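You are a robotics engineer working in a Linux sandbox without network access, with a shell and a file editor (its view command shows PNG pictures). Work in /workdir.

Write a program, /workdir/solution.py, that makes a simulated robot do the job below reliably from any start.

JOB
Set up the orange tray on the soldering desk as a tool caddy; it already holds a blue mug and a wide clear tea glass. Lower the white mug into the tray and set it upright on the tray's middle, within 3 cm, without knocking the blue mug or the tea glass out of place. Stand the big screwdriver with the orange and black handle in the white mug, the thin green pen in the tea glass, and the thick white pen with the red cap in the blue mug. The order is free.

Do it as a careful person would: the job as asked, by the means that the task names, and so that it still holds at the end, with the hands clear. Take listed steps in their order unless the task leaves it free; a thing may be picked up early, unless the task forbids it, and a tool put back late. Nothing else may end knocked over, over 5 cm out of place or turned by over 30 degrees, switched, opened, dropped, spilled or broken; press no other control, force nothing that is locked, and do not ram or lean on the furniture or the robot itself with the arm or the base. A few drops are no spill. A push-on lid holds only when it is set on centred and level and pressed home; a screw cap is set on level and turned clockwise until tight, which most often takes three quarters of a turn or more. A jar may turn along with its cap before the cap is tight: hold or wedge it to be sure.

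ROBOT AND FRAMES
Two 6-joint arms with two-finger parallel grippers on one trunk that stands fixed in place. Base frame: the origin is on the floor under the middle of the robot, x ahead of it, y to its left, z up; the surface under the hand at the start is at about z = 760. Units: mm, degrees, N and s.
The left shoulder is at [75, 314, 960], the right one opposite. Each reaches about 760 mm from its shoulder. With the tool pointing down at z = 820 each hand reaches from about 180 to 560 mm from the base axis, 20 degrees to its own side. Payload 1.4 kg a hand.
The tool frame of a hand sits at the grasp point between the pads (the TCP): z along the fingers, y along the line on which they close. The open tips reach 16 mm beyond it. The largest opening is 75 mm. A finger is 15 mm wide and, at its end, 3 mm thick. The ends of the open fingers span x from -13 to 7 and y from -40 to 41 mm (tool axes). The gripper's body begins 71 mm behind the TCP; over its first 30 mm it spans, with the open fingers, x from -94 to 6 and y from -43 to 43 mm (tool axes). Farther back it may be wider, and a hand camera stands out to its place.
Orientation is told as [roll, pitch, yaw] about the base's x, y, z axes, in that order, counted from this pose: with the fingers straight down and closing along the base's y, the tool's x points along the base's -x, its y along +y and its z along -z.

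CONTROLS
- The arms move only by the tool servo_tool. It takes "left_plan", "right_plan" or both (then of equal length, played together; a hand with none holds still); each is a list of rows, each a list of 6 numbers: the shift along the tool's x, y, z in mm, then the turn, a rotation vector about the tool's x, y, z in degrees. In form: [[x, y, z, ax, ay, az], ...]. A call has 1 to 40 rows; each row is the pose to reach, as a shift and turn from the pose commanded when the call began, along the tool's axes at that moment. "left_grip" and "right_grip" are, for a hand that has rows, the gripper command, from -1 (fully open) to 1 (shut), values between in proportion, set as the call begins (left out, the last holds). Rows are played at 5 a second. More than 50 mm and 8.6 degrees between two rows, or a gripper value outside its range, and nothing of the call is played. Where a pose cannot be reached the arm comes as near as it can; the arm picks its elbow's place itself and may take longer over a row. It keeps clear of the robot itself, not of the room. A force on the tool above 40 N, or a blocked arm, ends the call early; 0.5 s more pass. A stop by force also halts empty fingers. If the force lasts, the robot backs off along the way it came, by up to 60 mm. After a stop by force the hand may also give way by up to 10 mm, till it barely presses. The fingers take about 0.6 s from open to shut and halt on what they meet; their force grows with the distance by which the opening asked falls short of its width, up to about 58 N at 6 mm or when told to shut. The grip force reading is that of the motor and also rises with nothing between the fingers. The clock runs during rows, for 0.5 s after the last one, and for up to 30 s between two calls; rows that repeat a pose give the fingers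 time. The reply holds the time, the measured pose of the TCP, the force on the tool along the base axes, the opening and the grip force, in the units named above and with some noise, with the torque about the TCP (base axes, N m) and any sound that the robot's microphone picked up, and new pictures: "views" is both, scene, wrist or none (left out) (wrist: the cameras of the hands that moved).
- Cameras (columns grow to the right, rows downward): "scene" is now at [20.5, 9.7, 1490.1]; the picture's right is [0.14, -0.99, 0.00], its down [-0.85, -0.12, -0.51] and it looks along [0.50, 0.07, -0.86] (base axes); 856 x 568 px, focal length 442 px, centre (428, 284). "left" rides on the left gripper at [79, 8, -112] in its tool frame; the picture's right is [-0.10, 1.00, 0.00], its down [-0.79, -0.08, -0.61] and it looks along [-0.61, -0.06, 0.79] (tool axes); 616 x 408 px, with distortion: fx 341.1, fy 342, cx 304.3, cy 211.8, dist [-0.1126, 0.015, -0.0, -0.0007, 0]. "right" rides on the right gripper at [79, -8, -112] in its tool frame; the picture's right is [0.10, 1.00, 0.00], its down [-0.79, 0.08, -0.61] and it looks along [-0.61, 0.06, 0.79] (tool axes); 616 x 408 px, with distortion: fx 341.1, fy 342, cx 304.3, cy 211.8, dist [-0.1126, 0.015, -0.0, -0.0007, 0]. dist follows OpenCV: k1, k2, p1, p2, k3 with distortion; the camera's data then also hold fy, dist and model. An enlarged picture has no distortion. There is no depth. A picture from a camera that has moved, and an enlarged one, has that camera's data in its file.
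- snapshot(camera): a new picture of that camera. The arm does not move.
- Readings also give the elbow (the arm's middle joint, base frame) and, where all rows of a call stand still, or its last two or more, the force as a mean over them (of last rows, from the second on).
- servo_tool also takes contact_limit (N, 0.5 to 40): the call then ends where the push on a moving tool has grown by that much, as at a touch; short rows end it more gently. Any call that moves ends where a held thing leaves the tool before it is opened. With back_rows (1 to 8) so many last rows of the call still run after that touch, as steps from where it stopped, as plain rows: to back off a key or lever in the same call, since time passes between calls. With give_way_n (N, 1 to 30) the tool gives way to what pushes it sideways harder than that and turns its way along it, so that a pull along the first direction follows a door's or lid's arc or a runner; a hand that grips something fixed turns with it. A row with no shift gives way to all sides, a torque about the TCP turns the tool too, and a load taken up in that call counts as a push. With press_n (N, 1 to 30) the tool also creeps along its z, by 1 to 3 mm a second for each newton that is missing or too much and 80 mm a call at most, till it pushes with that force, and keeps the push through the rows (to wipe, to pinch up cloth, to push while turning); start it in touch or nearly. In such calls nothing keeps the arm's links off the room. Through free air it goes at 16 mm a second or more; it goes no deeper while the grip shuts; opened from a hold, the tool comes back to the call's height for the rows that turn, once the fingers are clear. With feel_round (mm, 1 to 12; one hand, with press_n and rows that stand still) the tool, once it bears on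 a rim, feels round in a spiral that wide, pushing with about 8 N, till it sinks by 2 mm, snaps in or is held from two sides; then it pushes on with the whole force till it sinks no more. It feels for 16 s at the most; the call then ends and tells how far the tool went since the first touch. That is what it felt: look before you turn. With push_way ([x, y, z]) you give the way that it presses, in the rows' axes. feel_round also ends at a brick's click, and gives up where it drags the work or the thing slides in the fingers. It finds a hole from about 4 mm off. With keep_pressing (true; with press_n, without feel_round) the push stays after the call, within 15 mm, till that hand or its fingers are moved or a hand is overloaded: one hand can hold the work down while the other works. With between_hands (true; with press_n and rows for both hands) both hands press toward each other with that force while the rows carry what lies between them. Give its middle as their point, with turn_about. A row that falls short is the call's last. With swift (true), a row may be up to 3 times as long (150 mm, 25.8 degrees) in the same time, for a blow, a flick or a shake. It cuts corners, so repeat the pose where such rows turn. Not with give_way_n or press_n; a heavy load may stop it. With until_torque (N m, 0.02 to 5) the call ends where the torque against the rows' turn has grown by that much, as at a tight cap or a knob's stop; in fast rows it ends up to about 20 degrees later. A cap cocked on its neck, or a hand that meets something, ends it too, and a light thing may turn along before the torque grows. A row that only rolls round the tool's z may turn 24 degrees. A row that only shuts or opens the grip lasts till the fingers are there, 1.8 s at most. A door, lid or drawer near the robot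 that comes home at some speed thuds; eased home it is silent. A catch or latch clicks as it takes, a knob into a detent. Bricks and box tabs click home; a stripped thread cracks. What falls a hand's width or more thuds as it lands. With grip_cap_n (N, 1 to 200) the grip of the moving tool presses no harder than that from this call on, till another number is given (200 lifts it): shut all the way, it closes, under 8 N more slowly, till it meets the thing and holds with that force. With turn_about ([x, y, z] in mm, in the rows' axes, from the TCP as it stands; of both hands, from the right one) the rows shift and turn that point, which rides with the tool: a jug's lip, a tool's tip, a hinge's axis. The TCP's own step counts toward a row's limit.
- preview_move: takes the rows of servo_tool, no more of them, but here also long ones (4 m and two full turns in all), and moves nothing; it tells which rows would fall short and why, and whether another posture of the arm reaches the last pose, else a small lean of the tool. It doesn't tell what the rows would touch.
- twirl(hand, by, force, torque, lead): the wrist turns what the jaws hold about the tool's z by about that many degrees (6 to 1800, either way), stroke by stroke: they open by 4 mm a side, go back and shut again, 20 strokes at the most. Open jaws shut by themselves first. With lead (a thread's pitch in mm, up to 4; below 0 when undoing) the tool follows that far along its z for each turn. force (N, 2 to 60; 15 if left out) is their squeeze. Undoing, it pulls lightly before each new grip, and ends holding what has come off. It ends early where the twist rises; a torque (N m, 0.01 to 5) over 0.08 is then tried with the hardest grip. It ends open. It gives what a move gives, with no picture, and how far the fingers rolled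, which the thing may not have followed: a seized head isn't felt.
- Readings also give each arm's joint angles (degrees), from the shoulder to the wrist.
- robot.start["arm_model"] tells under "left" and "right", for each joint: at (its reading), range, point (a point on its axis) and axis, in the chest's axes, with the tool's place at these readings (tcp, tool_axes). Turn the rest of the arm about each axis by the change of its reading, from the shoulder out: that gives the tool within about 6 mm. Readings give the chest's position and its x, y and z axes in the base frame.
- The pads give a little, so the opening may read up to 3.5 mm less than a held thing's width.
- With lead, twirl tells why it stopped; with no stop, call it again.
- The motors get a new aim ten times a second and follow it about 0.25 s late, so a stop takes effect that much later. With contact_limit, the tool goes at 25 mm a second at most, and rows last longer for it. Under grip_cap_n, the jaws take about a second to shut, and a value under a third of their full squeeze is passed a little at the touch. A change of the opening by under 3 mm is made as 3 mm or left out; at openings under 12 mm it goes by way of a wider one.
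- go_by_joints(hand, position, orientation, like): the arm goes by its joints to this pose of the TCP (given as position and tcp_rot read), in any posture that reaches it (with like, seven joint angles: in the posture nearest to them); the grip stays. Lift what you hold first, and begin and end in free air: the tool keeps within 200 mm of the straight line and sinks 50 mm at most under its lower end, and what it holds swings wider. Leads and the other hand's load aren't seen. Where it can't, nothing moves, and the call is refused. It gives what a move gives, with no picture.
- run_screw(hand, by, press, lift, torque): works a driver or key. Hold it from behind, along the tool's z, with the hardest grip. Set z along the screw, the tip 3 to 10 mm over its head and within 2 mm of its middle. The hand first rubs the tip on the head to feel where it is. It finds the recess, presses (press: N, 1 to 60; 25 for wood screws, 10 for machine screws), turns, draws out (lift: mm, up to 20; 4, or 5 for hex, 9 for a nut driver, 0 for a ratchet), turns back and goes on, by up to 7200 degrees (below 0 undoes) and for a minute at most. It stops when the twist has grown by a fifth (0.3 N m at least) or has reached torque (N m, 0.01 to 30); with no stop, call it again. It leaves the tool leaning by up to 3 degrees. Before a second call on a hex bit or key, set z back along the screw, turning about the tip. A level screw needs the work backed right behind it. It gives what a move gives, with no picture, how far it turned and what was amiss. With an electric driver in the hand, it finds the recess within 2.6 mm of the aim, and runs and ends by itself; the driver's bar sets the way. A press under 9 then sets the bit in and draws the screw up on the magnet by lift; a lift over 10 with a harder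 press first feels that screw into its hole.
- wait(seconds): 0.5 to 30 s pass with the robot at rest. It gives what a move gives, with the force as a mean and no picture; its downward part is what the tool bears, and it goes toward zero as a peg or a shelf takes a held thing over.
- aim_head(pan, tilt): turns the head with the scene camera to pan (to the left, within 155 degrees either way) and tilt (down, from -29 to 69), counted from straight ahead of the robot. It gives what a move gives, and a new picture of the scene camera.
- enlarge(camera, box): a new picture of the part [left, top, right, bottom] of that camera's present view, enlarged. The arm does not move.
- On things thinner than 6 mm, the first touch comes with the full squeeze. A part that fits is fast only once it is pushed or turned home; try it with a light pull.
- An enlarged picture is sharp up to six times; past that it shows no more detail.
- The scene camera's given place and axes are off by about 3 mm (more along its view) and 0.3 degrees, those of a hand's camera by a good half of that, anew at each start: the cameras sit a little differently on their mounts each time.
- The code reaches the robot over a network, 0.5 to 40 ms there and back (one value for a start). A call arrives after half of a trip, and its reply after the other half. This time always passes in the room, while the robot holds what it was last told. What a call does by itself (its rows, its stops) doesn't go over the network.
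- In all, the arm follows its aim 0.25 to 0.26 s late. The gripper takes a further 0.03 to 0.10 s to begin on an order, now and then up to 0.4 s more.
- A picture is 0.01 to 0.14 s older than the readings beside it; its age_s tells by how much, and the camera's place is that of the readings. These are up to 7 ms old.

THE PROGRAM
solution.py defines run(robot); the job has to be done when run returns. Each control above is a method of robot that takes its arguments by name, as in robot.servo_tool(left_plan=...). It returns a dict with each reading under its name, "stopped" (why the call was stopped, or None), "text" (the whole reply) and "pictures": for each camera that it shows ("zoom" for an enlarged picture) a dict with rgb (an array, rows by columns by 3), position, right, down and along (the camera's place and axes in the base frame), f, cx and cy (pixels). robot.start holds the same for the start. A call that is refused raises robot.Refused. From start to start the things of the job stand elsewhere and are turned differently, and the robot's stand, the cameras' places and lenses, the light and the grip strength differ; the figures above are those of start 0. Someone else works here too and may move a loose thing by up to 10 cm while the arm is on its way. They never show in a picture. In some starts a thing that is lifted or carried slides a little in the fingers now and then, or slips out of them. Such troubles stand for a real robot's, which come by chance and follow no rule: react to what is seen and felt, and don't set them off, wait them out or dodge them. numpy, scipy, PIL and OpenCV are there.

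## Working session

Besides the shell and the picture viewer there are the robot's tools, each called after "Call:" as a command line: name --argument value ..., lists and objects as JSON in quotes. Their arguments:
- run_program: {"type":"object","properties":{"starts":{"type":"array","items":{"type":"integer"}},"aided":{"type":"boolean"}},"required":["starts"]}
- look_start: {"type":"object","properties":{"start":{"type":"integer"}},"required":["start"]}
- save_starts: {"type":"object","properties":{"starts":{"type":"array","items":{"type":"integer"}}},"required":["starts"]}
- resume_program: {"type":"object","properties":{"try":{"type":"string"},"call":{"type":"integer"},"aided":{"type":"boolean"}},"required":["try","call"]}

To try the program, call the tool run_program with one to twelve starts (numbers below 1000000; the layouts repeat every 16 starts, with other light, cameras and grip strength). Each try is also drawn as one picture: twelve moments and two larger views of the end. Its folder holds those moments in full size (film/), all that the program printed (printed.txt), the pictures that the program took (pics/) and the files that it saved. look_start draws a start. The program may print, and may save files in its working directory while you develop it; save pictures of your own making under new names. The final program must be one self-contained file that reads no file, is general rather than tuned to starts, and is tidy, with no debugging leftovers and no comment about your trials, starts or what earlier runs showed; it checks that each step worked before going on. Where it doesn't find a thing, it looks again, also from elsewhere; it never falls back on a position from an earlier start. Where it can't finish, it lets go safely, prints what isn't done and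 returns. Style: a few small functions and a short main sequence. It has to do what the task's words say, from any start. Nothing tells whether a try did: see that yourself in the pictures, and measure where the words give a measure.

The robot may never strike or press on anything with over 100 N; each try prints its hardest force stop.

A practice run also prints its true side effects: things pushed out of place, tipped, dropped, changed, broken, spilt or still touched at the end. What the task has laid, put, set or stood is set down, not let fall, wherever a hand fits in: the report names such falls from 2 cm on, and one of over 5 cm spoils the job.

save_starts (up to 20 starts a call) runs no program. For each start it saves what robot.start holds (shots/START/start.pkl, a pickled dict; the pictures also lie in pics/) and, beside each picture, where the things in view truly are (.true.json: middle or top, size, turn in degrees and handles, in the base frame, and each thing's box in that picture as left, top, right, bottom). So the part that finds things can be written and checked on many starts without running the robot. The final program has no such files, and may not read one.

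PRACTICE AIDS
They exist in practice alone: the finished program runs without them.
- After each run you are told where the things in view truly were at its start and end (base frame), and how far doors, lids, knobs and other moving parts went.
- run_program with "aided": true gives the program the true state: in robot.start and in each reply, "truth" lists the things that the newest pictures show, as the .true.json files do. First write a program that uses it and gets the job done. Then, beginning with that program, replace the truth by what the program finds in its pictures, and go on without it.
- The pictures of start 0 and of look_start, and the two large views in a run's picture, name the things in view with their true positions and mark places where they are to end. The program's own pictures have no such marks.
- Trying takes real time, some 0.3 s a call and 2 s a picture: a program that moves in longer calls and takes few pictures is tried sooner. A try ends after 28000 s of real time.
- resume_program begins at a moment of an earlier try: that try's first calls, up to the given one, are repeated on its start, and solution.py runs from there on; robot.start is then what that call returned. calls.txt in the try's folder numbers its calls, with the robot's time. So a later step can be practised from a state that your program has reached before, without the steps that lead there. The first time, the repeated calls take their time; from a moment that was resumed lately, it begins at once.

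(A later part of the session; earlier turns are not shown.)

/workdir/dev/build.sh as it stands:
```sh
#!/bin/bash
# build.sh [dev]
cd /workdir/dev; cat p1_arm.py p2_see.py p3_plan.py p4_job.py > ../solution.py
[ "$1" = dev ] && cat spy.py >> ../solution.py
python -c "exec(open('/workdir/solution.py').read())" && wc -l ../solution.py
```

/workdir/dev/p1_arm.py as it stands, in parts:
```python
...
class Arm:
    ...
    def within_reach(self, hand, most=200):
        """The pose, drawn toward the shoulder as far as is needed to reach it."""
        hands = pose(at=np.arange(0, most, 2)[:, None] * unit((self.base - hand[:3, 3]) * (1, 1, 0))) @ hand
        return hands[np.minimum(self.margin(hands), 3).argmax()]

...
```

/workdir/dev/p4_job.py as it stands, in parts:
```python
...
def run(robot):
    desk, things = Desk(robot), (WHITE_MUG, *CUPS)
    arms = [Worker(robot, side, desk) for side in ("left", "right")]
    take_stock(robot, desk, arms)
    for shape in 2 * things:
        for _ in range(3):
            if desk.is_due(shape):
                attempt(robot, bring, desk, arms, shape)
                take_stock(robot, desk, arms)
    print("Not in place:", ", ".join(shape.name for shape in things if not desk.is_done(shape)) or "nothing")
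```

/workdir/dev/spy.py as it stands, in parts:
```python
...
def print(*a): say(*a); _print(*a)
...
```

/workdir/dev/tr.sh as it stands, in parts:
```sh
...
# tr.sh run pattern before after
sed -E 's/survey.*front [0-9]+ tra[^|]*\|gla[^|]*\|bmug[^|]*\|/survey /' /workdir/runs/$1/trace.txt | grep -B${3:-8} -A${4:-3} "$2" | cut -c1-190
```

```bash
cd /workdir; for f in runs/01[6-9]_start*/trace.txt runs/02*_start*/trace.txt; do grep -h -B1 -E 'STOPPED|Setback|SOUND' $f | grep -v '^--' | cut -c1-130 | sed "s|^|$(basename $(dirname $f)) |" | grep -v survey; done | head -70
```

```text
016_start2 [73 t166] Setback: the arm fell short
016_start2 [80 t185] Setback: the arm fell short
016_start2 [87 t203] Setback: the arm fell short
016_start2 [94 t222] Setback: the arm fell short
016_start2 [99 t228] TAKE green pen right joints [ 16.  33. 112.  16.  14. -34.] grip [12.  0. 26.] [-91.  -0.  41.]
016_start2 [101 t240] Setback: the arm fell short
016_start2 [102 t244] Setback: the arm fell short
016_start2 [107 t251] TAKE green pen right joints [ 16.  33. 111.  16.  14. -34.] grip [12.  0. 26.] [-91.  -0.  41.]
016_start2 [109 t262] Setback: the arm fell short
016_start2 [110 t266] Setback: the arm fell short
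016_start2 [115 t273] TAKE green pen right joints [ 16.  33. 111.  16.  14. -34.] grip [12.  0. 26.] [-91.  -0.  41.]
016_start2 [117 t285] Setback: the arm fell short
016_start2 [118 t289] Setback: the arm fell short
016_start2 [123 t296] TAKE green pen right joints [ 16.  33. 111.  16.  14. -34.] grip [12.  0. 26.] [-91.  -0.  41.]
016_start2 [125 t309] Setback: the arm fell short
016_start2 [126 t312] Setback: the arm fell short
016_start2 [131 t319] TAKE green pen right joints [ 16.  33. 111.  16.  14. -34.] grip [12.  0. 26.] [-91.  -0.  41.]
016_start2 [133 t331] Setback: the arm fell short
016_start2 [134 t335] Setback: the arm fell short
016_start2 [139 t342] TAKE screwdriver right joints [ 3. 60. 60. 45. -4. 17.] grip [  1.   0. 155.] [-95.   0. -31.]
016_start2 [141 t352] Setback: the arm fell short
016_start2 [142 t356] Setback: the arm fell short
016_start2 [147 t362] Setback: no grip on the screwdriver can be reached
016_start2 [151 t368] Setback: no grip on the screwdriver can be reached
016_start2 [155 t374] Setback: no grip on the screwdriver can be reached
016_start2 [159 t380] Setback: no grip on the screwdriver can be reached
016_start4 [16 t35] sight white mug FAILED shift [-0.3 -4.3  0. ] turn 0.0 m0.10 dz -22.4
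016_start4 [16 t35] Setback: the white mug is no longer where it was
017_start2 [143 t326] hold screwdriver 2 in hand [-0.4 -0.3 -0.6  0.1 -0.6 -0.6] shift [-1.3 -1.3 -3. ] 0.79/0.5 0.93/0.7 w 33.3 err [-1.  1.
017_start2 [144 t330] STOPPED stopped in row 7 (right hand): the held thing left the tool; the commanded pose is now the measured one
017_start2 [144 t330] Setback: stopped in row 7 (right hand): the held thing left the tool; the commanded pose is now the measured one
017_start2 [160 t366] shut -> 34.1
017_start2 [161 t369] STOPPED stopped in row 8 (right hand): the held thing left the tool; the commanded pose is now the measured one
017_start2 [161 t369] Setback: stopped in row 8 (right hand): the held thing left the tool; the commanded pose is now the measured one
017_start5 [15 t37] sight white mug FAILED shift [ 7.  -2.2  0. ] turn 0.0 m-0.11 dz -2.2
017_start5 [15 t37] Setback: the white mug is no longer where it was
017_start8 [103 t248] sight screwdriver FAILED shift [ 4.1 -0.6  0. ] turn 0.0 m0.17 dz -2.1
017_start8 [103 t248] Setback: the screwdriver is no longer where it was
017_start8 [118 t284] sight screwdriver FAILED shift [ 3.2 -1.8 -1.3] turn 0.0 m0.20 dz -2.4
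017_start8 [118 t284] Setback: the screwdriver is no longer where it was
017_start8 [133 t323] sight screwdriver FAILED shift [ 4.4 -0.4 -1.3] turn 0.0 m0.21 dz -3.2
017_start8 [133 t323] Setback: the screwdriver is no longer where it was
017_start8 [153 t370] sight screwdriver FAILED shift [ 6.1  4.6 -2.1] turn -0.0 m0.22 dz 0.6
017_start8 [153 t370] Setback: the screwdriver is no longer where it was
017_start8 [168 t409] sight screwdriver FAILED shift [ 3.2 -2.3 -1.1] turn -0.0 m0.22 dz -2.8
017_start8 [168 t409] Setback: the screwdriver is no longer where it was
018_start10 [16 t36] sight white mug FAILED shift [13.3 -3.9  0. ] turn 0.0 m0.00 dz 0.1
018_start10 [16 t36] Setback: the white mug is no longer where it was
018_start11 [21 t44] shut -> 12.8
018_start11 [22 t48] STOPPED stopped in row 15 (left hand): the held thing left the tool; the commanded pose is now the measured one
018_start11 [22 t48] Setback: stopped in row 15 (left hand): the held thing left the tool; the commanded pose is now the measured one
018_start11 [72 t152] hold white pen 30 in hand [  3.2   0.8   1.2  -0.5 -15.1   0.4] shift [-11.9  -1.    3.3] 0.79/0.6 0.54/0.7 w 15.1 err [
018_start11 [72 t152] Setback: the white pen has slid in the fingers
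018_start12 [85 t196] hold green pen 65 in hand [ 2.2  0.4  0.5 -0.5 30.6 -0.3] shift [ 9.9 -4.6  0.6] 0.23/0.8 0.82/0.3 w 10.9 err [13. -2. 2
018_start12 [85 t196] Setback: the green pen has slid in the fingers
018_start12 [112 t259] hold green pen 64 in hand [ 1.8  0.8 -1.   0.  30.7  0.2] shift [10.3 -5.5 -0. ] 0.23/0.7 0.73/0.3 w 10.5 err [14. -2. 
018_start12 [112 t259] Setback: the green pen has slid in the fingers
018_start12 [142 t332] hold green pen 72 in hand [-4.8  1.3  0.7  0.4 36.3  1.2] shift [ 1.2 -1.4  0.7] 0.79/0.4 0.11/0.7 w 10.2 err [-26.   8
018_start12 [142 t332] Setback: the green pen does not go down into its place
018_start12 [196 t465] hold green pen 63 in hand [ 1.4  0.4  0.3 -0.  30.1  0.1] shift [ 7.6 -7.2 -0.4] 0.49/0.4 0.74/0.3 w 8.2 err [14. -3. 2
018_start12 [196 t465] Setback: the green pen has slid in the fingers
018_start12 [222 t527] hold green pen 79 in hand [ 3.2 -0.2  1.1 -0.2 37.8 -0.7] shift [  5.9 -10.2   1.5] 0.29/0.9 0.00/0.0 w 8.7 err [20. -6
018_start12 [222 t527] Setback: the green pen has slid in the fingers
018_start12 [248 t592] hold green pen 66 in hand [ 2.6 -0.4  0.5 -0.3 30.6 -0.7] shift [ 4.5 -7.7  0.4] 0.22/0.7 -0.03/0.2 w 10.9 err [13. -6.
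018_start12 [248 t592] Setback: the green pen has slid in the fingers
018_start9 [16 t34] sight white mug FAILED shift [-2.6  1.5  0. ] turn 0.0 m-0.01 dz 3.0
018_start9 [16 t34] Setback: the white mug is no longer where it was
019_start12 [54 t129] hold white pen 4 in hand [-1.  -1.  -0.2  0.6 -1.  -0.7] shift [ 9.  -5.4  2.8] 0.47/0.6 0.85/0.8 w 13.8 err [-6. -0. -1
019_start12 [55 t132] STOPPED stopped in row 10 (right hand): the held thing left the tool; the commanded pose is now the measured one
019_start12 [55 t132] Setback: stopped in row 10 (right hand): the held thing left the tool; the commanded pose is now the measured one
```

Call:
run_program --starts '[18,21,22,33]'

```text
start 18: the program ran to its end; ended at 517 s after 227 calls; force stops 0; side effects: none; picture: runs/021_start18/film.png
truly, at the start (base frame, mm): mug middle [462.0, 391.0, 807.0], turned 0.0 degrees; dispatch tray top [545.0, 101.0, 763.0], turned -90.0 degrees; pen middle [471.0, -142.0, 765.0], turned -127.0 degrees; tea glass middle [554.0, 2.0, 809.0], turned -90.0 degrees; cross screwdriver middle [624.0, -290.0, 775.0], turned -14.0 degrees; flux pen middle [469.0, -288.0, 767.0], turned -85.0 degrees; mug middle [563.0, 198.0, 810.0], turned 0.0 degrees; cracked ballast board middle [500.0, -450.0, 772.0], turned -90.0 degrees; rechargeable cell middle [680.0, -390.0, 785.0], turned -90.0 degrees; desk spares drawer middle [538.0, -500.0, 659.0], slid to 0.0 (shut 0.0, open 312.0); new lamp module middle [500.0, -600.0, 790.0], turned -90.0 degrees; flat rechargeable cell middle [690.0, -430.0, 785.0], turned -90.0 degrees; white projector lens shutter middle [792.0, -346.0, 815.0], slid to 0.0 (shut 0.0, open 66.0); brass wool pot middle [695.0,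 450.0, 769.0], turned -90.0 degrees; dispatch tray middle [545.0, 101.0, 790.0], turned -90.0 degrees; black meter probe middle [785.0, -450.0, 767.0], turned 0.0 degrees
truly, at the end (base frame, mm): mug middle [549.0, 86.0, 810.0], turned -48.0 degrees; pen middle [571.0, 3.0, 832.0], turned 25.0 degrees; tea glass middle [556.0, 4.0, 809.0], turned -90.0 degrees; cross screwdriver middle [569.0, 109.0, 863.0], turned -175.0 degrees; flux pen middle [551.0, 203.0, 834.0], turned -162.0 degrees; mug middle [563.0, 198.0, 810.0], turned 0.0 degrees; new lamp module middle [500.0, -600.0, 790.0], turned -90.0 degrees; cracked ballast board middle [500.0, -450.0, 772.0], turned -90.0 degrees
truly, parts that move: desk spares drawer slides from 0 (shut) to 312 (open) mm: 0 at the start, 0 to 0 on the way, 0 at the end; white projector lens shutter slides from 0 (shut) to 66 (open) mm: 0 at the start, 0 to 0 on the way, 0 at the end; air conditioner remote battery lid turns from 0 (shut) to 105 (open) degrees: -0 at the start, -0 to -0 on the way, -0 at the end; solder spool reel turns from 0 (shut) to 360 (open) degrees: 0 at the start, 0 to 0 on the way, 0 at the end; air conditioner remote down button slides from 0 (shut) to 3 (open) mm: -0 at the start, -0 to -0 on the way, -0 at the end; air conditioner remote up button slides from 0 (shut) to 3 (open) mm: -0 at the start, -0 to -0 on the way, -0 at the end; air conditioner remote power button slides from 0 (shut) to 3 (open) mm: -0 at the start, -0 to -0 on the way, -0 at the end; multimeter range dial turns from 0 (shut) to 120 (open) degrees: 0 at the start, 0 to 0 on the way, 0 at the end
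Setback: stopped in row 14 (right hand): the held thing left the tool; the commanded pose is now the measured one
Setback: stopped in row 8 (right hand): the held thing left the tool; the commanded pose is now the measured one
Not in place: nothing

start 21: the program ran to its end; ended at 298 s after 128 calls; force stops 0; side effects: none; picture: runs/021_start21/film.png
truly, at the start (base frame, mm): mug middle [518.0, 399.0, 807.0], turned 0.0 degrees; dispatch tray top [495.0, 1.0, 763.0], turned -90.0 degrees; pen middle [456.0, -286.0, 765.0], turned -84.0 degrees; tea glass middle [504.0, -98.0, 809.0], turned -90.0 degrees; cross screwdriver middle [575.0, -326.0, 775.0], turned 116.0 degrees; flux pen middle [383.0, -338.0, 767.0], turned 114.0 degrees; mug middle [513.0, 98.0, 810.0], turned 0.0 degrees; cracked ballast board middle [450.0, -550.0, 772.0], turned -90.0 degrees; rechargeable cell middle [630.0, -490.0, 785.0], turned -90.0 degrees; dispatch tray middle [495.0, 1.0, 790.0], turned -90.0 degrees; flat rechargeable cell middle [640.0, -530.0, 785.0], turned -90.0 degrees; soldering iron power switch middle [650.0, 660.0, 788.0], turned to -7.0 degrees (shut -7.0, open 7.0); iron cord switch middle [650.0, 660.0, 772.0], turned -90.0 degrees; brass wool pot middle [645.0, 350.0, 769.0], turned -90.0 degrees; white projector lens shutter middle [742.0, -446.0, 815.0], slid to 0.0 (shut 0.0, open 66.0); desk spares drawer middle [488.0, -600.0, 659.0], slid to 0.0 (shut 0.0, open 312.0)
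truly, at the end (base frame, mm): mug middle [495.0, -1.0, 810.0], turned -29.0 degrees; pen middle [514.0, -91.0, 832.0], turned 37.0 degrees; tea glass middle [504.0, -98.0, 809.0], turned -90.0 degrees; cross screwdriver middle [497.0, 34.0, 864.0], turned -126.0 degrees; flux pen middle [508.0, 107.0, 832.0], turned 41.0 degrees; mug middle [513.0, 98.0, 810.0], turned 0.0 degrees; cracked ballast board middle [450.0, -550.0, 772.0], turned -90.0 degrees; new lamp module middle [450.0, -700.0, 790.0], turned -90.0 degrees; desk spares drawer middle [488.0, -600.0, 659.0], slid to 0.0 (shut 0.0, open 312.0)
truly, parts that move: soldering iron power switch turns from -7 (shut) to 7 (open) degrees: -7 at the start, -7 to -7 on the way, -7 at the end; white projector lens shutter slides from 0 (shut) to 66 (open) mm: 0 at the start, 0 to 0 on the way, 0 at the end; desk spares drawer slides from 0 (shut) to 312 (open) mm: 0 at the start, 0 to 0 on the way, 0 at the end; air conditioner remote battery lid turns from 0 (shut) to 105 (open) degrees: -0 at the start, -0 to -0 on the way, -0 at the end; white projector lamp cover turns from 0 (shut) to 105 (open) degrees: -0 at the start, -0 to -0 on the way, -0 at the end; white projector focus dial turns from 0 (shut) to 120 (open) degrees: 0 at the start, 0 to 0 on the way, 0 at the end; solder spool reel turns from 0 (shut) to 360 (open) degrees: 0 at the start, 0 to 0 on the way, 0 at the end; air conditioner remote down button slides from 0 (shut) to 3 (open) mm: -0 at the start, -0 to -0 on the way, -0 at the end
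Not in place: nothing

start 22: the program ran to its end; ended at 335 s after 149 calls; force stops 0; side effects: none; picture: runs/021_start22/film.png
truly, at the start (base frame, mm): mug middle [497.0, 318.0, 807.0], turned 0.0 degrees; dispatch tray top [495.0, 101.0, 763.0], turned -90.0 degrees; pen middle [472.0, -252.0, 765.0], turned -96.0 degrees; tea glass middle [504.0, 2.0, 809.0], turned -90.0 degrees; cross screwdriver middle [550.0, -326.0, 775.0], turned 107.0 degrees; flux pen middle [417.0, -271.0, 767.0], turned 82.0 degrees; mug middle [513.0, 198.0, 810.0], turned 0.0 degrees; cracked ballast board middle [450.0, -450.0, 772.0], turned -90.0 degrees; desk spares drawer middle [488.0, -500.0, 659.0], slid to 0.0 (shut 0.0, open 312.0); new lamp module middle [450.0, -600.0, 790.0], turned -90.0 degrees; brass wool pot middle [645.0, 450.0, 769.0], turned -90.0 degrees; white projector lens shutter middle [742.0, -346.0, 815.0], slid to 0.0 (shut 0.0, open 66.0); solder spool reel middle [645.0, 325.0, 800.0], turned to 0.0 degrees (shut 0.0, open 360.0); black meter probe middle [735.0, -450.0, 767.0], turned 0.0 degrees; solder spool middle [645.0, 335.0, 790.0], turned -90.0 degrees; white projector focus dial middle [800.0, -340.0, 868.0], turned to 0.0 degrees (shut 0.0, open 120.0)
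truly, at the end (base frame, mm): mug middle [500.0, 89.0, 810.0], turned -34.0 degrees; dispatch tray top [495.0, 101.0, 763.0], turned -90.0 degrees; pen middle [513.0, 10.0, 832.0], turned -119.0 degrees; tea glass middle [504.0, 2.0, 809.0], turned -90.0 degrees; cross screwdriver middle [503.0, 104.0, 860.0], turned -154.0 degrees; flux pen middle [497.0, 199.0, 834.0], turned 15.0 degrees; mug middle [513.0, 198.0, 810.0], turned 0.0 degrees; new lamp module middle [450.0, -600.0, 790.0], turned -90.0 degrees; cracked ballast board middle [450.0, -450.0, 772.0], turned -90.0 degrees; desk spares drawer middle [488.0, -500.0, 659.0], slid to 0.0 (shut 0.0, open 312.0)
truly, parts that move: desk spares drawer slides from 0 (shut) to 312 (open) mm: 0 at the start, 0 to 0 on the way, 0 at the end; white projector lens shutter slides from 0 (shut) to 66 (open) mm: 0 at the start, 0 to 0 on the way, 0 at the end; solder spool reel turns from 0 (shut) to 360 (open) degrees: 0 at the start, 0 to 0 on the way, 0 at the end; white projector focus dial turns from 0 (shut) to 120 (open) degrees: 0 at the start, 0 to 0 on the way, 0 at the end; white projector lamp cover turns from 0 (shut) to 105 (open) degrees: -0 at the start, -0 to -0 on the way, -0 at the end; air conditioner remote battery lid turns from 0 (shut) to 105 (open) degrees: -0 at the start, -0 to -0 on the way, -0 at the end; air conditioner remote down button slides from 0 (shut) to 3 (open) mm: -0 at the start, -0 to -0 on the way, -0 at the end; shutter key fob down button slides from 0 (shut) to 3 (open) mm: -0 at the start, -0 to -0 on the way, -0 at the end
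Setback: stopped in row 8 (right hand): the held thing left the tool; the commanded pose is now the measured one
Not in place: nothing

start 33: the program ran to its end; ended at 297 s after 129 calls; force stops 0; side effects: none; picture: runs/021_start33/film.png
truly, at the start (base frame, mm): mug middle [467.0, 335.0, 807.0], turned 0.0 degrees; dispatch tray top [545.0, 1.0, 763.0], turned -90.0 degrees; pen middle [456.0, -200.0, 765.0], turned 147.0 degrees; tea glass middle [554.0, -98.0, 809.0], turned -90.0 degrees; cross screwdriver middle [638.0, -306.0, 775.0], turned -74.0 degrees; flux pen middle [459.0, -358.0, 767.0], turned -64.0 degrees; mug middle [563.0, 98.0, 810.0], turned 0.0 degrees; cracked ballast board middle [500.0, -550.0, 772.0], turned -90.0 degrees; solder spool reel middle [695.0, 225.0, 800.0], turned to 0.0 degrees (shut 0.0, open 360.0); brass wool pot middle [695.0, 350.0, 769.0], turned -90.0 degrees; solder spool middle [695.0, 235.0, 790.0], turned -90.0 degrees; dispatch tray middle [545.0, 1.0, 790.0], turned -90.0 degrees; flat rechargeable cell middle [690.0, -530.0, 785.0], turned -90.0 degrees; desk spares drawer middle [538.0, -600.0, 659.0], slid to 0.0 (shut 0.0, open 312.0); pry stick middle [794.0, 146.0, 763.0], turned -75.0 degrees; air conditioner remote battery lid middle [716.0, 0.0, 793.0], turned to -0.0 degrees (shut 0.0, open 105.0)
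truly, at the end (base frame, mm): mug middle [552.0, -7.0, 810.0], turned -32.0 degrees; pen middle [565.0, -96.0, 832.0], turned -158.0 degrees; tea glass middle [554.0, -98.0, 809.0], turned -90.0 degrees; cross screwdriver middle [555.0, 29.0, 864.0], turned -130.0 degrees; flux pen middle [558.0, 113.0, 833.0], turned -131.0 degrees; mug middle [563.0, 98.0, 810.0], turned 0.0 degrees; cracked ballast board middle [500.0, -550.0, 772.0], turned -90.0 degrees; new lamp module middle [500.0, -700.0, 790.0], turned -90.0 degrees; desk spares drawer middle [538.0, -600.0, 659.0], slid to 0.0 (shut 0.0, open 312.0)
truly, parts that move: solder spool reel turns from 0 (shut) to 360 (open) degrees: 0 at the start, 0 to 0 on the way, 0 at the end; desk spares drawer slides from 0 (shut) to 312 (open) mm: 0 at the start, 0 to 0 on the way, 0 at the end; air conditioner remote battery lid turns from 0 (shut) to 105 (open) degrees: -0 at the start, -0 to -0 on the way, -0 at the end; air conditioner remote down button slides from 0 (shut) to 3 (open) mm: -0 at the start, -0 to -0 on the way, -0 at the end; shutter key fob down button slides from 0 (shut) to 3 (open) mm: -0 at the start, -0 to -0 on the way, -0 at the end; air conditioner remote up button slides from 0 (shut) to 3 (open) mm: -0 at the start, -0 to -0 on the way, -0 at the end; air conditioner remote power button slides from 0 (shut) to 3 (open) mm: -0 at the start, -0 to -0 on the way, -0 at the end; white projector lens shutter slides from 0 (shut) to 66 (open) mm: 0 at the start, 0 to 0 on the way, 0 at the end
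Not in place: nothing
```

```bash
cd /workdir; sed -n '11,200p' runs/021_start18/trace.txt | grep -v ' sight ' | sed -E 's/front [0-9]+ tra[^|]*\|//; s/bmug[^|]*\|//' | cut -c1-200; echo; grep -B3 -A3 STOPPED runs/021_start22/trace.txt | cut -c1-260
```

```text
[38 t84] survey  gla [562,1,809] 0 m0.87|wmug [550,97,810] -48 m0.95|wpen [478,-290,768] -85 m0.76|gpen [483,-142,765] 53 m0.73|scr [606,-285,772] 166 m0.68
[40 t99] calibrate right [ 0.1  1.  -1.8 -1.2 -1.5  1.2] err [9.6 4.7 2.1] ['0.41', '0.72', '0.62']
[40 t99] TAKE white pen right joints [ 18.  51.  81.  55. -11. -77.] grip [11. -1. 15.] [-98.   7.  21.]
[49 t118] lower -> -3 off [0.7 0. ] rot [0.4 0.7 0.2] z 821 [789, 776, 776] F [1.9, 4.5, 6.1]
[51 t122] shut -> 13.8
[54 t125] hold white pen 2 in hand [-0.2  0.3  0.4 -0.1 -0.8  0.3] shift [-1.9 -2.6  2.7] 0.53/0.6 0.79/0.7 w 13.8 err 
[57 t133] hold white pen 7 in hand [ 1.5  1.   0.7 -0.5  3.4 -0.1] shift [-1.8  0.4 -2.1] -0.27/0.6 0.78/0.5 w 13.8 err 
[62 t148] lower -> -2 off [2.6 3. ] rot [-0.3 -3.5 -0.4] z 999 [948, 893, 877, 876] F [1.6, 1.8, 2.6, 3.7]
[62 t148] LET GO joints [ 43.  61.  71. -32.   6.   1.] [558. 194. 881.] tilt 80
[71 t167] survey  gla [562,1,809] 0 m0.87|wmug [550,97,810] -48 m0.95|wpen [581,211,832] -152 m0.19|gpen [483,-142,765] 53 m0.73|scr [606,-285,772] 166 m0.68
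[71 t167] TAKE green pen right joints [ 21.  47.  85.  33.  10. -31.] grip [12.  0. 86.] [-95.  -0.  31.]
[79 t192] lower -> -2 off [0.5 0.6] rot [ 0.2 -1.2 -0.5] z 822 [789, 774, 774] F [1.0, 5.4, 6.2]
[81 t195] shut -> 11.1
[84 t198] hold green pen 3 in hand [-1.3  0.2  0.7  0.1  2.2  0.6] shift [-3.5 -0.2  1.1] 0.73/0.9 0.80/0.8 w 11.1 err 
[87 t207] hold green pen 3 in hand [-1.5 -1.3  0.1  0.4  0.1 -0.8] shift [-2.3 -0.5 -1.2] 0.84/0.9 0.92/0.8 w 11.1 err 
[92 t217] lower -> -3 off [ 0.6 -0.3] rot [-0.  -0.3  0.2] z 822 [791, 775, 775] F [1.8, 3.8, 5.7]
[92 t217] LET GO joints [  2.  42.  94.  43. -21.  91.] [ 472. -299.  774.] tilt 21
[100 t230] survey  wpen [581,211,832] -155 m0.19|gla [562,1,809] 0 m0.87|wmug [550,97,810] -48 m0.95|gpen [469,-288,765] -89 m0.86|scr [606,-285,772] 166 m0.68
[100 t230] TAKE green pen right joints [ 24.  58.  76.  58. -27. -64.] grip [12.  0. 24.] [-87.   0.  50.]
[108 t255] lower -> -1 off [1.5 0.5] rot [ 1.   0.9 -0.9] z 824 [788, 776, 776] F [1.0, 3.9, 6.5]
[110 t258] shut -> 8.4
[113 t262] hold green pen 2 in hand [ 0.3  0.7 -0.3 -0.4 -1.2 -0.1] shift [-3.4 -1.1  0.4] 0.69/0.7 0.65/0.3 w 8.4 err 
[116 t268] hold green pen 2 in hand [ 1.4  1.   0.2 -0.4 -0.9 -0.1] shift [ 0.3 -1.4 -1.8] 0.53/0.7 0.56/0.7 w 8.4 err 
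[122 t284] lower -> 2 off [4.  2.4] rot [ 0.1 -2.  -0.1] z 1005 [951, 898, 888, 888] F [2.9, 1.9, 3.8, 4.5]
[122 t284] LET GO joints [ 27.  39.  87.  -0.  14. -11.] [564.  -1. 892.] tilt 55
[129 t297] survey  wpen [581,211,831] 22 m0.19|gla [564,3,809] 0 m0.76|wmug [550,97,810] -48 m0.95|gpen [580,1,828] -153 m0.67|scr [606,-285,772] 166 m0.68
[129 t297] TAKE screwdriver right joints [ 2. 64. 53. 49. -4. 16.] grip [  1.   0. 155.] [-95.   0. -31.]
[137 t320] lower -> 1 off [0.4 0.7] rot [-0.4 -1.  -0.1] z 822 [789, 776, 776] F [2.5, 4.0, 5.8]
[139 t322] shut -> 32.4
[142 t326] hold screwdriver 10 in hand [-0.4  0.5 -0.6 -1.2  1.1 -3.3] shift [ 1.5  0.4 -1.5] 0.33/1.0 0.48/0.1 w 32.4 err 
[143 t331] STOPPED stopped in row 14 (right hand): the held thing left the tool; the commanded pose is now the measured one
[143 t331] Setback: stopped in row 14 (right hand): the held thing left the tool; the commanded pose is now the measured one
[149 t341] survey  wpen [581,211,831] -157 m0.18|gpen [580,1,828] -153 m0.68|gla [564,3,809] 0 m0.77|wmug [550,97,810] -48 m0.95|scr [555,-286,772] -154 m0.55
[149 t341] TAKE screwdriver right joints [  2.  64.  54.  59.   1. -24.] grip [  1.   0. 155.] [-99.   0. -10.]
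[157 t364] lower -> 1 off [1.  0.4] rot [ 0.3 -0.4 -0.1] z 818 [787, 776, 776] F [0.6, 3.1, 5.6]
[159 t368] shut -> 32.7
[162 t371] hold screwdriver 2 in hand [-0.7  0.4  0.1 -0.   0.2  1. ] shift [-0.4  1.6 -0.9] 0.52/0.8 0.82/0.5 w 31.3 err 
[163 t374] STOPPED stopped in row 8 (right hand): the held thing left the tool; the commanded pose is now the measured one
[163 t374] Setback: stopped in row 8 (right hand): the held thing left the tool; the commanded pose is now the measured one
[169 t383] survey  wpen [582,211,832] -153 m0.18|gpen [580,1,828] -153 m0.67|gla [564,3,809] 0 m0.77|wmug [550,97,810] -48 m0.95|scr [561,-282,772] -159 m0.54
[169 t383] TAKE screwdriver right joints [  2.  66.  50.  61.   1. -19.] grip [  1.   0. 155.] [-99.   0. -10.]
[178 t407] lower -> 1 off [0.9 0.2] rot [-0.   0.1 -0.3] z 819 [787, 776, 776] F [1.1, 5.3, 5.3]
[180 t410] shut -> 32.4
[183 t414] hold screwdriver 1 in hand [ 0.5  0.2  0.3 -0.  -0.6  0.2] shift [-0.1  3.   0. ] 0.54/0.8 0.82/0.4 w 32.4 err 
[186 t422] hold screwdriver 4 in hand [-1.  -0.9 -0.3  0.2  1.3  0.7] shift [-2.7 -1.8 -0.2] 0.57/0.8 0.88/0.6 w 32.4 err 
[190 t432] lower -> -3 off [ 1.6 -0.1] rot [-0.2 -0.  -0. ] z 822 [786, 775, 775] F [1.9, 4.2, 4.9]
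[190 t432] LET GO joints [  4.  51.  79.  51.  -4. 111.] [ 518. -235.  774.] tilt 4
[198 t446] survey  wpen [581,211,831] 28 m0.20|gpen [580,1,828] -153 m0.67|gla [564,3,809] 0 m0.77|wmug [550,97,810] -48 m0.95|scr [515,-258,772] 71 m0.65
[198 t446] TAKE screwdriver right joints [ 15.  67.  50.  68.  -8. -56.] grip [  1.  -0. 155.] [-98.   0. -21.]
[206 t472] lower -> 1 off [1.6 0.5] rot [ 1.   0.  -0.6] z 821 [785, 776, 776] F [1.5, 5.0, 4.9]
[208 t476] shut -> 32.1
[211 t479] hold screwdriver 2 in hand [ 0.4 -0.2 -0.6  0.   0.3 -0.2] shift [-0.4  1.  -1.6] 0.54/0.7 0.93/0.4 w 32.1 err 
[214 t486] hold screwdriver 5 in hand [ 1.1  0.8 -0.4  0.4 -0.7 -1.8] shift [-1.8  0.  -1.2] 0.48/0.7 0.58/0.6 w 32.1 err 
[219 t501] lower -> 1 off [2.6 2. ] rot [-1.4 -2.5 -0.2] z 1030 [978, 927, 912, 912] F [1.5, 2.1, 1.6, 2.9]
[219 t501] LET GO joints [ 32.  47.  81. -19.  13.  16.] [585.  87. 917.] tilt 71
[227 t516] survey  wpen [582,211,832] -156 m0.18|gpen [580,1,828] -152 m0.67|gla [564,3,809] 0 m0.77|wmug [550,97,810] -48 m0.88|scr [598,108,887] 10 m0.73
[227 t516] Not in place: nothing
[227 t516] cpu 83 MB 299

[108 t250] sight screwdriver  shift [-11.6   1.4   2.2] turn -0.5 m0.68 dz 0.6
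[109 t252] shut -> 32.2
[112 t255] hold screwdriver 6 in hand [-0.2  0.  -0.8 -0.2 -2.   1.5] shift [-12.    1.1   2.2] 0.58/0.7 0.87/0.6 w 32.2 err 
[113 t258] STOPPED stopped in row 8 (right hand): the held thing left the tool; the commanded pose is now the measured one
[113 t258] Setback: stopped in row 8 (right hand): the held thing left the tool; the commanded pose is now the measured one
[119 t267] survey  front 345 tra [499,103,775] 0 m0.45|wpen [504,204,817] 20 m0.60|gpen [520,16,832] 60 m0.79|gla [509,6,809] 0 m0.89|bmug [503,204,810] 0 m0.56|wmug [495,102,810] -36 m0.82|scr [603,-335,772] -77 m0.65
[119 t267] TAKE screwdriver right joints [-11.  63.  55.  46.   4.  66.] grip [  9.   2. 155.] [-96. -28.   0.]
```

```bash
cd /workdir/dev; sed -i 's/for shape in 2 \* things:/for shape in 3 * things:/' p4_job.py; sed -i 's/"""The pose, drawn toward the shoulder as far as is needed to reach it."""/"""The pose, drawn toward the shoulder as far as is needed to reach it, up to the most given."""/' p1_arm.py; ./build.sh dev; rm -f trace.txt ../trace.txt
cat > t22.py <<'E'
import pickle, glob, numpy as np
for f in sorted(glob.glob('../runs/0[12]*_start*/log.pkl')):
    try: L = pickle.load(open(f,'rb'))[0]
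    except Exception as e: continue
    if not isinstance(L, list): continue
    last = {}
    for i, e in enumerate(L):
        if len(e) != 3: break
        k, a, r = e
        for s in ('left','right'):
            if a.get(s+'_grip') == 1: last[s] = np.array(r[s+'_position'])
            if r.get('stopped') and 'left the tool' in r['stopped'] and s + ' hand' in r['stopped']:
                print(f.split('/')[2], i, s, (np.array(r[s+'_position']) - last[s]).round(), r['stopped'][:18], len(a[s+'_plan']))
E
python t22.py
```

```text
1055 ../solution.py
015_start2 101 right [ 6.  1. 54.] stopped in row 9 ( 9
015_start2 133 right [ 7.  2. 54.] stopped in row 9 ( 9
015_start4 100 right [ 23.  56. 206.] stopped in row 15  40
017_start2 143 right [20. 23. 83.] stopped in row 7 ( 34
017_start2 160 right [ 8. -0. 40.] stopped in row 8 ( 9
018_start11 21 left [-9. -6. 83.] stopped in row 15  18
019_start12 54 right [ 65.  53. 174.] stopped in row 10  34
021_start18 142 right [-46.  -9.  66.] stopped in row 14  28
021_start18 162 right [  8.  10. 114.] stopped in row 8 ( 34
021_start22 112 right [ 26.  50. 107.] stopped in row 8 ( 34
```

Call:
run_program --starts '[23,24,25,26,27,28]'

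```text
start 23: the program ran to its end; ended at 347 s after 143 calls; force stops 0; side effects: none; picture: runs/022_start23/film.png
truly, at the start (base frame, mm): mug middle [532.0, 292.0, 807.0], turned 0.0 degrees; dispatch tray top [495.0, 51.0, 763.0], turned -90.0 degrees; pen middle [504.0, -177.0, 765.0], turned -88.0 degrees; tea glass middle [504.0, -48.0, 809.0], turned -90.0 degrees; cross screwdriver middle [588.0, -230.0, 775.0], turned 108.0 degrees; flux pen middle [450.0, -259.0, 767.0], turned -91.0 degrees; mug middle [513.0, 148.0, 810.0], turned 0.0 degrees; cracked ballast board middle [450.0, -500.0, 772.0], turned -90.0 degrees; solder spool reel middle [645.0, 275.0, 800.0], turned to 0.0 degrees (shut 0.0, open 360.0); solder spool middle [645.0, 285.0, 790.0], turned -90.0 degrees; dispatch tray middle [495.0, 51.0, 790.0], turned -90.0 degrees; brass wool pot middle [645.0, 400.0, 769.0], turned -90.0 degrees; desk spares drawer middle [488.0, -550.0, 659.0], slid to 0.0 (shut 0.0, open 312.0); white projector lens shutter middle [742.0, -396.0, 815.0], slid to 0.0 (shut 0.0, open 66.0); air conditioner remote battery lid middle [666.0, 50.0, 793.0], turned to -0.0 degrees (shut 0.0, open 105.0); pry stick middle [744.0, 196.0, 763.0], turned -75.0 degrees
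truly, at the end (base frame, mm): mug middle [498.0, 37.0, 810.0], turned -36.0 degrees; dispatch tray top [495.0, 51.0, 763.0], turned -90.0 degrees; pen middle [513.0, -39.0, 832.0], turned 45.0 degrees; tea glass middle [504.0, -48.0, 809.0], turned -90.0 degrees; cross screwdriver middle [501.0, 74.0, 864.0], turned -125.0 degrees; flux pen middle [508.0, 160.0, 833.0], turned 52.0 degrees; mug middle [513.0, 148.0, 810.0], turned 0.0 degrees; new lamp module middle [450.0, -650.0, 790.0], turned -90.0 degrees; cracked ballast board middle [450.0, -500.0, 772.0], turned -90.0 degrees; desk spares drawer middle [488.0, -550.0, 659.0], slid to 0.0 (shut 0.0, open 312.0)
truly, parts that move: solder spool reel turns from 0 (shut) to 360 (open) degrees: 0 at the start, 0 to 0 on the way, 0 at the end; desk spares drawer slides from 0 (shut) to 312 (open) mm: 0 at the start, 0 to 0 on the way, 0 at the end; white projector lens shutter slides from 0 (shut) to 66 (open) mm: 0 at the start, 0 to 0 on the way, 0 at the end; air conditioner remote battery lid turns from 0 (shut) to 105 (open) degrees: -0 at the start, -0 to -0 on the way, -0 at the end; white projector focus dial turns from 0 (shut) to 120 (open) degrees: 0 at the start, 0 to 0 on the way, 0 at the end; multimeter range dial turns from 0 (shut) to 120 (open) degrees: 0 at the start, 0 to 0 on the way, 0 at the end; white projector lamp cover turns from 0 (shut) to 105 (open) degrees: -0 at the start, -0 to -0 on the way, -0 at the end; air conditioner remote down button slides from 0 (shut) to 3 (open) mm: -0 at the start, -0 to -0 on the way, -0 at the end
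Setback: stopped in row 9 (right hand): the held thing left the tool; the commanded pose is now the measured one
Not in place: nothing

start 24: the program ran to its end; ended at 353 s after 144 calls; force stops 0; side effects: none; picture: runs/022_start24/film.png
truly, at the start (base frame, mm): mug middle [489.0, 471.0, 807.0], turned 0.0 degrees; dispatch tray top [445.0, 101.0, 763.0], turned -90.0 degrees; pen middle [417.0, -220.0, 765.0], turned -99.0 degrees; tea glass middle [454.0, 2.0, 809.0], turned -90.0 degrees; cross screwdriver middle [538.0, -188.0, 775.0], turned 60.0 degrees; flux pen middle [350.0, -197.0, 767.0], turned -109.0 degrees; mug middle [463.0, 198.0, 810.0], turned 0.0 degrees; cracked ballast board middle [400.0, -450.0, 772.0], turned -90.0 degrees; desk spares drawer middle [438.0, -500.0, 659.0], slid to 0.0 (shut 0.0, open 312.0); white projector lens shutter middle [692.0, -346.0, 815.0], slid to 0.0 (shut 0.0, open 66.0); new lamp module middle [400.0, -600.0, 790.0], turned -90.0 degrees; multimeter range dial middle [655.0, -520.0, 806.0], turned to 0.0 degrees (shut 0.0, open 120.0); brass wool pot middle [595.0, 450.0, 769.0], turned -90.0 degrees; white projector focus dial middle [750.0, -340.0, 868.0], turned to 0.0 degrees (shut 0.0, open 120.0); black meter probe middle [685.0, -450.0, 767.0], turned 0.0 degrees; soldering iron power switch middle [600.0, 760.0, 788.0], turned to -7.0 degrees (shut -7.0, open 7.0)
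truly, at the end (base frame, mm): mug middle [447.0, 89.0, 810.0], turned -40.0 degrees; dispatch tray top [445.0, 101.0, 763.0], turned -90.0 degrees; pen middle [462.0, 10.0, 832.0], turned -120.0 degrees; tea glass middle [454.0, 2.0, 809.0], turned -90.0 degrees; cross screwdriver middle [424.0, 131.0, 864.0], turned -72.0 degrees; flux pen middle [451.0, 207.0, 834.0], turned 18.0 degrees; mug middle [463.0, 198.0, 810.0], turned 0.0 degrees; new lamp module middle [400.0, -600.0, 790.0], turned -90.0 degrees; cracked ballast board middle [400.0, -450.0, 772.0], turned -90.0 degrees; desk spares drawer middle [438.0, -500.0, 659.0], slid to 0.0 (shut 0.0, open 312.0); brass wool pot middle [595.0, 450.0, 769.0], turned -90.0 degrees; flat rechargeable cell middle [590.0, -430.0, 785.0], turned -90.0 degrees
truly, parts that move: desk spares drawer slides from 0 (shut) to 312 (open) mm: 0 at the start, 0 to 0 on the way, 0 at the end; white projector lens shutter slides from 0 (shut) to 66 (open) mm: 0 at the start, 0 to 0 on the way, 0 at the end; multimeter range dial turns from 0 (shut) to 120 (open) degrees: 0 at the start, 0 to 0 on the way, 0 at the end; white projector focus dial turns from 0 (shut) to 120 (open) degrees: 0 at the start, 0 to 0 on the way, 0 at the end; soldering iron power switch turns from -7 (shut) to 7 (open) degrees: -7 at the start, -7 to -7 on the way, -7 at the end; white projector lamp cover turns from 0 (shut) to 105 (open) degrees: -0 at the start, -0 to -0 on the way, -0 at the end; air conditioner remote battery lid turns from 0 (shut) to 105 (open) degrees: -0 at the start, -0 to -0 on the way, -0 at the end; solder spool reel turns from 0 (shut) to 360 (open) degrees: 0 at the start, 0 to 0 on the way, 0 at the end
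Setback: stopped in row 6 (left hand): the force on the tool changed by as much as was asked; the commanded pose now lies on the row's line, as far along as the tool got
Not in place: nothing

start 25: the program ran to its end; ended at 330 s after 138 calls; force stops 0; side effects: none; picture: runs/022_start25/film.png
truly, at the start (base frame, mm): mug middle [506.0, 298.0, 807.0], turned 0.0 degrees; dispatch tray top [495.0, 51.0, 763.0], turned -90.0 degrees; pen middle [434.0, -195.0, 765.0], turned -92.0 degrees; tea glass middle [504.0, -48.0, 809.0], turned -90.0 degrees; cross screwdriver middle [543.0, -293.0, 775.0], turned 95.0 degrees; flux pen middle [390.0, -238.0, 767.0], turned -89.0 degrees; mug middle [513.0, 148.0, 810.0], turned 0.0 degrees; cracked ballast board middle [450.0, -500.0, 772.0], turned -90.0 degrees; desk spares drawer middle [488.0, -550.0, 659.0], slid to 0.0 (shut 0.0, open 312.0); white projector lens shutter middle [742.0, -396.0, 815.0], slid to 0.0 (shut 0.0, open 66.0); brass wool pot middle [645.0, 400.0, 769.0], turned -90.0 degrees; soldering iron power switch middle [650.0, 710.0, 788.0], turned to -7.0 degrees (shut -7.0, open 7.0); dispatch tray middle [495.0, 51.0, 790.0], turned -90.0 degrees; iron cord switch middle [650.0, 710.0, 772.0], turned -90.0 degrees; white projector focus dial middle [800.0, -390.0, 868.0], turned to 0.0 degrees (shut 0.0, open 120.0); multimeter range dial middle [705.0, -570.0, 806.0], turned to 0.0 degrees (shut 0.0, open 120.0)
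truly, at the end (base frame, mm): mug middle [503.0, 55.0, 810.0], turned 21.0 degrees; pen middle [517.0, -44.0, 831.0], turned 32.0 degrees; tea glass middle [504.0, -48.0, 809.0], turned -90.0 degrees; cross screwdriver middle [504.0, 75.0, 864.0], turned -121.0 degrees; flux pen middle [499.0, 153.0, 834.0], turned 16.0 degrees; mug middle [513.0, 148.0, 810.0], turned 0.0 degrees; new lamp module middle [450.0, -650.0, 790.0], turned -90.0 degrees; cracked ballast board middle [450.0, -500.0, 772.0], turned -90.0 degrees; desk spares drawer middle [488.0, -550.0, 659.0], slid to 0.0 (shut 0.0, open 312.0)
truly, parts that move: desk spares drawer slides from 0 (shut) to 312 (open) mm: 0 at the start, 0 to 0 on the way, 0 at the end; white projector lens shutter slides from 0 (shut) to 66 (open) mm: 0 at the start, 0 to 0 on the way, 0 at the end; soldering iron power switch turns from -7 (shut) to 7 (open) degrees: -7 at the start, -7 to -7 on the way, -7 at the end; white projector focus dial turns from 0 (shut) to 120 (open) degrees: 0 at the start, 0 to 0 on the way, 0 at the end; multimeter range dial turns from 0 (shut) to 120 (open) degrees: 0 at the start, 0 to 0 on the way, 0 at the end; white projector lamp cover turns from 0 (shut) to 105 (open) degrees: -0 at the start, -0 to -0 on the way, -0 at the end; air conditioner remote battery lid turns from 0 (shut) to 105 (open) degrees: -0 at the start, -0 to -0 on the way, -0 at the end; solder spool reel turns from 0 (shut) to 360 (open) degrees: 0 at the start, 0 to 0 on the way, 0 at the end
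Setback: the white mug is no longer where it was
Not in place: nothing

start 26: the program ran to its end; ended at 306 s after 130 calls; force stops 0; side effects: none; picture: runs/022_start26/film.png
truly, at the start (base frame, mm): mug middle [476.0, 296.0, 807.0], turned 0.0 degrees; dispatch tray top [545.0, 1.0, 763.0], turned -90.0 degrees; pen middle [488.0, -386.0, 765.0], turned -150.0 degrees; tea glass middle [554.0, -98.0, 809.0], turned -90.0 degrees; cross screwdriver middle [633.0, -364.0, 775.0], turned -107.0 degrees; flux pen middle [495.0, -272.0, 767.0], turned -118.0 degrees; mug middle [563.0, 98.0, 810.0], turned 0.0 degrees; cracked ballast board middle [500.0, -550.0, 772.0], turned -90.0 degrees; solder spool reel middle [695.0, 225.0, 800.0], turned to 0.0 degrees (shut 0.0, open 360.0); brass wool pot middle [695.0, 350.0, 769.0], turned -90.0 degrees; solder spool middle [695.0, 235.0, 790.0], turned -90.0 degrees; dispatch tray middle [545.0, 1.0, 790.0], turned -90.0 degrees; flat rechargeable cell middle [690.0, -530.0, 785.0], turned -90.0 degrees; desk spares drawer middle [538.0, -600.0, 659.0], slid to 0.0 (shut 0.0, open 312.0); white projector lens shutter middle [792.0, -446.0, 815.0], slid to 0.0 (shut 0.0, open 66.0); pry stick middle [794.0, 146.0, 763.0], turned -75.0 degrees
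truly, at the end (base frame, mm): mug middle [552.0, -11.0, 810.0], turned -34.0 degrees; pen middle [560.0, -89.0, 832.0], turned -133.0 degrees; tea glass middle [554.0, -98.0, 809.0], turned -90.0 degrees; cross screwdriver middle [561.0, 21.0, 864.0], turned -130.0 degrees; flux pen middle [548.0, 100.0, 834.0], turned 15.0 degrees; mug middle [563.0, 98.0, 810.0], turned 0.0 degrees; cracked ballast board middle [500.0, -550.0, 772.0], turned -90.0 degrees; new lamp module middle [500.0, -700.0, 790.0], turned -90.0 degrees; desk spares drawer middle [538.0, -600.0, 659.0], slid to 0.0 (shut 0.0, open 312.0)
truly, parts that move: solder spool reel turns from 0 (shut) to 360 (open) degrees: 0 at the start, 0 to 0 on the way, 0 at the end; desk spares drawer slides from 0 (shut) to 312 (open) mm: 0 at the start, 0 to 0 on the way, 0 at the end; white projector lens shutter slides from 0 (shut) to 66 (open) mm: 0 at the start, 0 to 0 on the way, 0 at the end; air conditioner remote battery lid turns from 0 (shut) to 105 (open) degrees: -0 at the start, -0 to -0 on the way, -0 at the end; air conditioner remote down button slides from 0 (shut) to 3 (open) mm: -0 at the start, -0 to -0 on the way, -0 at the end; shutter key fob down button slides from 0 (shut) to 3 (open) mm: -0 at the start, -0 to -0 on the way, -0 at the end; air conditioner remote up button slides from 0 (shut) to 3 (open) mm: -0 at the start, -0 to -0 on the way, -0 at the end; air conditioner remote power button slides from 0 (shut) to 3 (open) mm: -0 at the start, -0 to -0 on the way, -0 at the end
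Not in place: nothing

start 27: the program ran to its end; ended at 817 s after 311 calls; force stops 0; side effects: none; picture: runs/022_start27/film.png
truly, at the start (base frame, mm): mug middle [499.0, 359.0, 807.0], turned 0.0 degrees; dispatch tray top [595.0, 51.0, 763.0], turned -90.0 degrees; pen middle [559.0, -181.0, 765.0], turned -108.0 degrees; tea glass middle [604.0, -48.0, 809.0], turned -90.0 degrees; cross screwdriver middle [655.0, -230.0, 775.0], turned -68.0 degrees; flux pen middle [470.0, -290.0, 767.0], turned 96.0 degrees; mug middle [613.0, 148.0, 810.0], turned 0.0 degrees; cracked ballast board middle [550.0, -500.0, 772.0], turned -90.0 degrees; desk spares drawer middle [588.0, -550.0, 659.0], slid to 0.0 (shut 0.0, open 312.0); new lamp module middle [550.0, -650.0, 790.0], turned -90.0 degrees; dispatch tray middle [595.0, 51.0, 790.0], turned -90.0 degrees
truly, at the end (base frame, mm): mug middle [499.0, 359.0, 807.0], turned 0.0 degrees; dispatch tray top [595.0, 51.0, 763.0], turned -90.0 degrees; pen middle [559.0, -181.0, 765.0], turned -108.0 degrees; tea glass middle [604.0, -48.0, 809.0], turned -90.0 degrees; cross screwdriver middle [655.0, -230.0, 775.0], turned -68.0 degrees; flux pen middle [470.0, -290.0, 767.0], turned 93.0 degrees; mug middle [613.0, 148.0, 810.0], turned 0.0 degrees; cracked ballast board middle [550.0, -500.0, 772.0], turned -90.0 degrees; new lamp module middle [550.0, -650.0, 790.0], turned -90.0 degrees
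truly, parts that move: desk spares drawer slides from 0 (shut) to 312 (open) mm: 0 at the start, 0 to 0 on the way, 0 at the end; air conditioner remote battery lid turns from 0 (shut) to 105 (open) degrees: -0 at the start, -0 to -0 on the way, -0 at the end; solder spool reel turns from 0 (shut) to 360 (open) degrees: 0 at the start, 0 to 0 on the way, 0 at the end; air conditioner remote down button slides from 0 (shut) to 3 (open) mm: -0 at the start, -0 to -0 on the way, -0 at the end; white projector lens shutter slides from 0 (shut) to 66 (open) mm: 0 at the start, 0 to 0 on the way, 0 at the end; white projector lamp cover turns from 0 (shut) to 105 (open) degrees: -0 at the start, -0 to -0 on the way, -0 at the end; white projector focus dial turns from 0 (shut) to 120 (open) degrees: 0 at the start, 0 to 0 on the way, 0 at the end
Setback: the white mug is no longer where it was
Setback: the white mug is no longer where it was
Setback: the white mug is no longer where it was
Setback: the fingers do not reach the desk beside the white pen
Setback: the fingers do not reach the desk beside the white pen
Setback: the fingers do not reach the desk beside the white pen
Setback: the green pen is no longer where it was
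Setback: the green pen is no longer where it was
Setback: the green pen is no longer where it was
Setback: the white mug is no longer where it was
Setback: the white mug is no longer where it was
Setback: the white mug is no longer where it was
Setback: the fingers do not reach the desk beside the white pen
Setback: the fingers do not reach the desk beside the white pen
Setback: the white pen is no longer where it was
Setback: the green pen is no longer where it was
Setback: the green pen is no longer where it was
Setback: the green pen is no longer where it was
Setback: the white mug is no longer where it was
Setback: the white mug is no longer where it was
Setback: the white mug is no longer where it was
Setback: the white pen is no longer where it was
Setback: the white pen is no longer where it was
Setback: the fingers do not reach the desk beside the white pen
Setback: the green pen is no longer where it was
Setback: the green pen is no longer where it was
Setback: the green pen is no longer where it was
Not in place: white mug, white pen, green pen, screwdriver

start 28: the program ran to its end; ended at 371 s after 152 calls; force stops 0; side effects: none; picture: runs/022_start28/film.png
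truly, at the start (base frame, mm): mug middle [495.0, 458.0, 807.0], turned 0.0 degrees; dispatch tray top [495.0, 101.0, 763.0], turned -90.0 degrees; pen middle [570.0, -104.0, 765.0], turned -9.0 degrees; tea glass middle [504.0, 2.0, 809.0], turned -90.0 degrees; cross screwdriver middle [516.0, -306.0, 775.0], turned 155.0 degrees; flux pen middle [390.0, -130.0, 767.0], turned 136.0 degrees; mug middle [513.0, 198.0, 810.0], turned 0.0 degrees; cracked ballast board middle [450.0, -450.0, 772.0], turned -90.0 degrees; rechargeable cell middle [630.0, -390.0, 785.0], turned -90.0 degrees; desk spares drawer middle [488.0, -500.0, 659.0], slid to 0.0 (shut 0.0, open 312.0); new lamp module middle [450.0, -600.0, 790.0], turned -90.0 degrees; white projector lens shutter middle [742.0, -346.0, 815.0], slid to 0.0 (shut 0.0, open 66.0); brass wool pot middle [645.0, 450.0, 769.0], turned -90.0 degrees; black meter probe middle [735.0, -450.0, 767.0], turned 0.0 degrees; white projector focus dial middle [800.0, -340.0, 868.0], turned to 0.0 degrees (shut 0.0, open 120.0); soldering iron power switch middle [650.0, 760.0, 788.0], turned to -7.0 degrees (shut -7.0, open 7.0)
truly, at the end (base frame, mm): mug middle [493.0, 88.0, 810.0], turned -132.0 degrees; dispatch tray top [495.0, 101.0, 763.0], turned -90.0 degrees; pen middle [502.0, 15.0, 831.0], turned -79.0 degrees; tea glass middle [504.0, 2.0, 809.0], turned -90.0 degrees; cross screwdriver middle [535.0, 113.0, 864.0], turned -151.0 degrees; flux pen middle [505.0, 207.0, 834.0], turned -161.0 degrees; mug middle [513.0, 198.0, 810.0], turned 0.0 degrees; new lamp module middle [450.0, -600.0, 790.0], turned -90.0 degrees; cracked ballast board middle [450.0, -450.0, 772.0], turned -90.0 degrees; desk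 spares drawer middle [488.0, -500.0, 659.0], slid to 0.0 (shut 0.0, open 312.0)
truly, parts that move: desk spares drawer slides from 0 (shut) to 312 (open) mm: 0 at the start, 0 to 0 on the way, 0 at the end; white projector lens shutter slides from 0 (shut) to 66 (open) mm: 0 at the start, 0 to 0 on the way, 0 at the end; white projector focus dial turns from 0 (shut) to 120 (open) degrees: 0 at the start, 0 to 0 on the way, 0 at the end; soldering iron power switch turns from -7 (shut) to 7 (open) degrees: -7 at the start, -7 to -7 on the way, -7 at the end; air conditioner remote battery lid turns from 0 (shut) to 105 (open) degrees: -0 at the start, -0 to -0 on the way, -0 at the end; solder spool reel turns from 0 (shut) to 360 (open) degrees: 0 at the start, 0 to 0 on the way, 0 at the end; air conditioner remote down button slides from 0 (shut) to 3 (open) mm: -0 at the start, -0 to -0 on the way, -0 at the end; shutter key fob down button slides from 0 (shut) to 3 (open) mm: -0 at the start, -0 to -0 on the way, -0 at the end
Setback: the white mug is no longer where it was
Not in place: nothing
```

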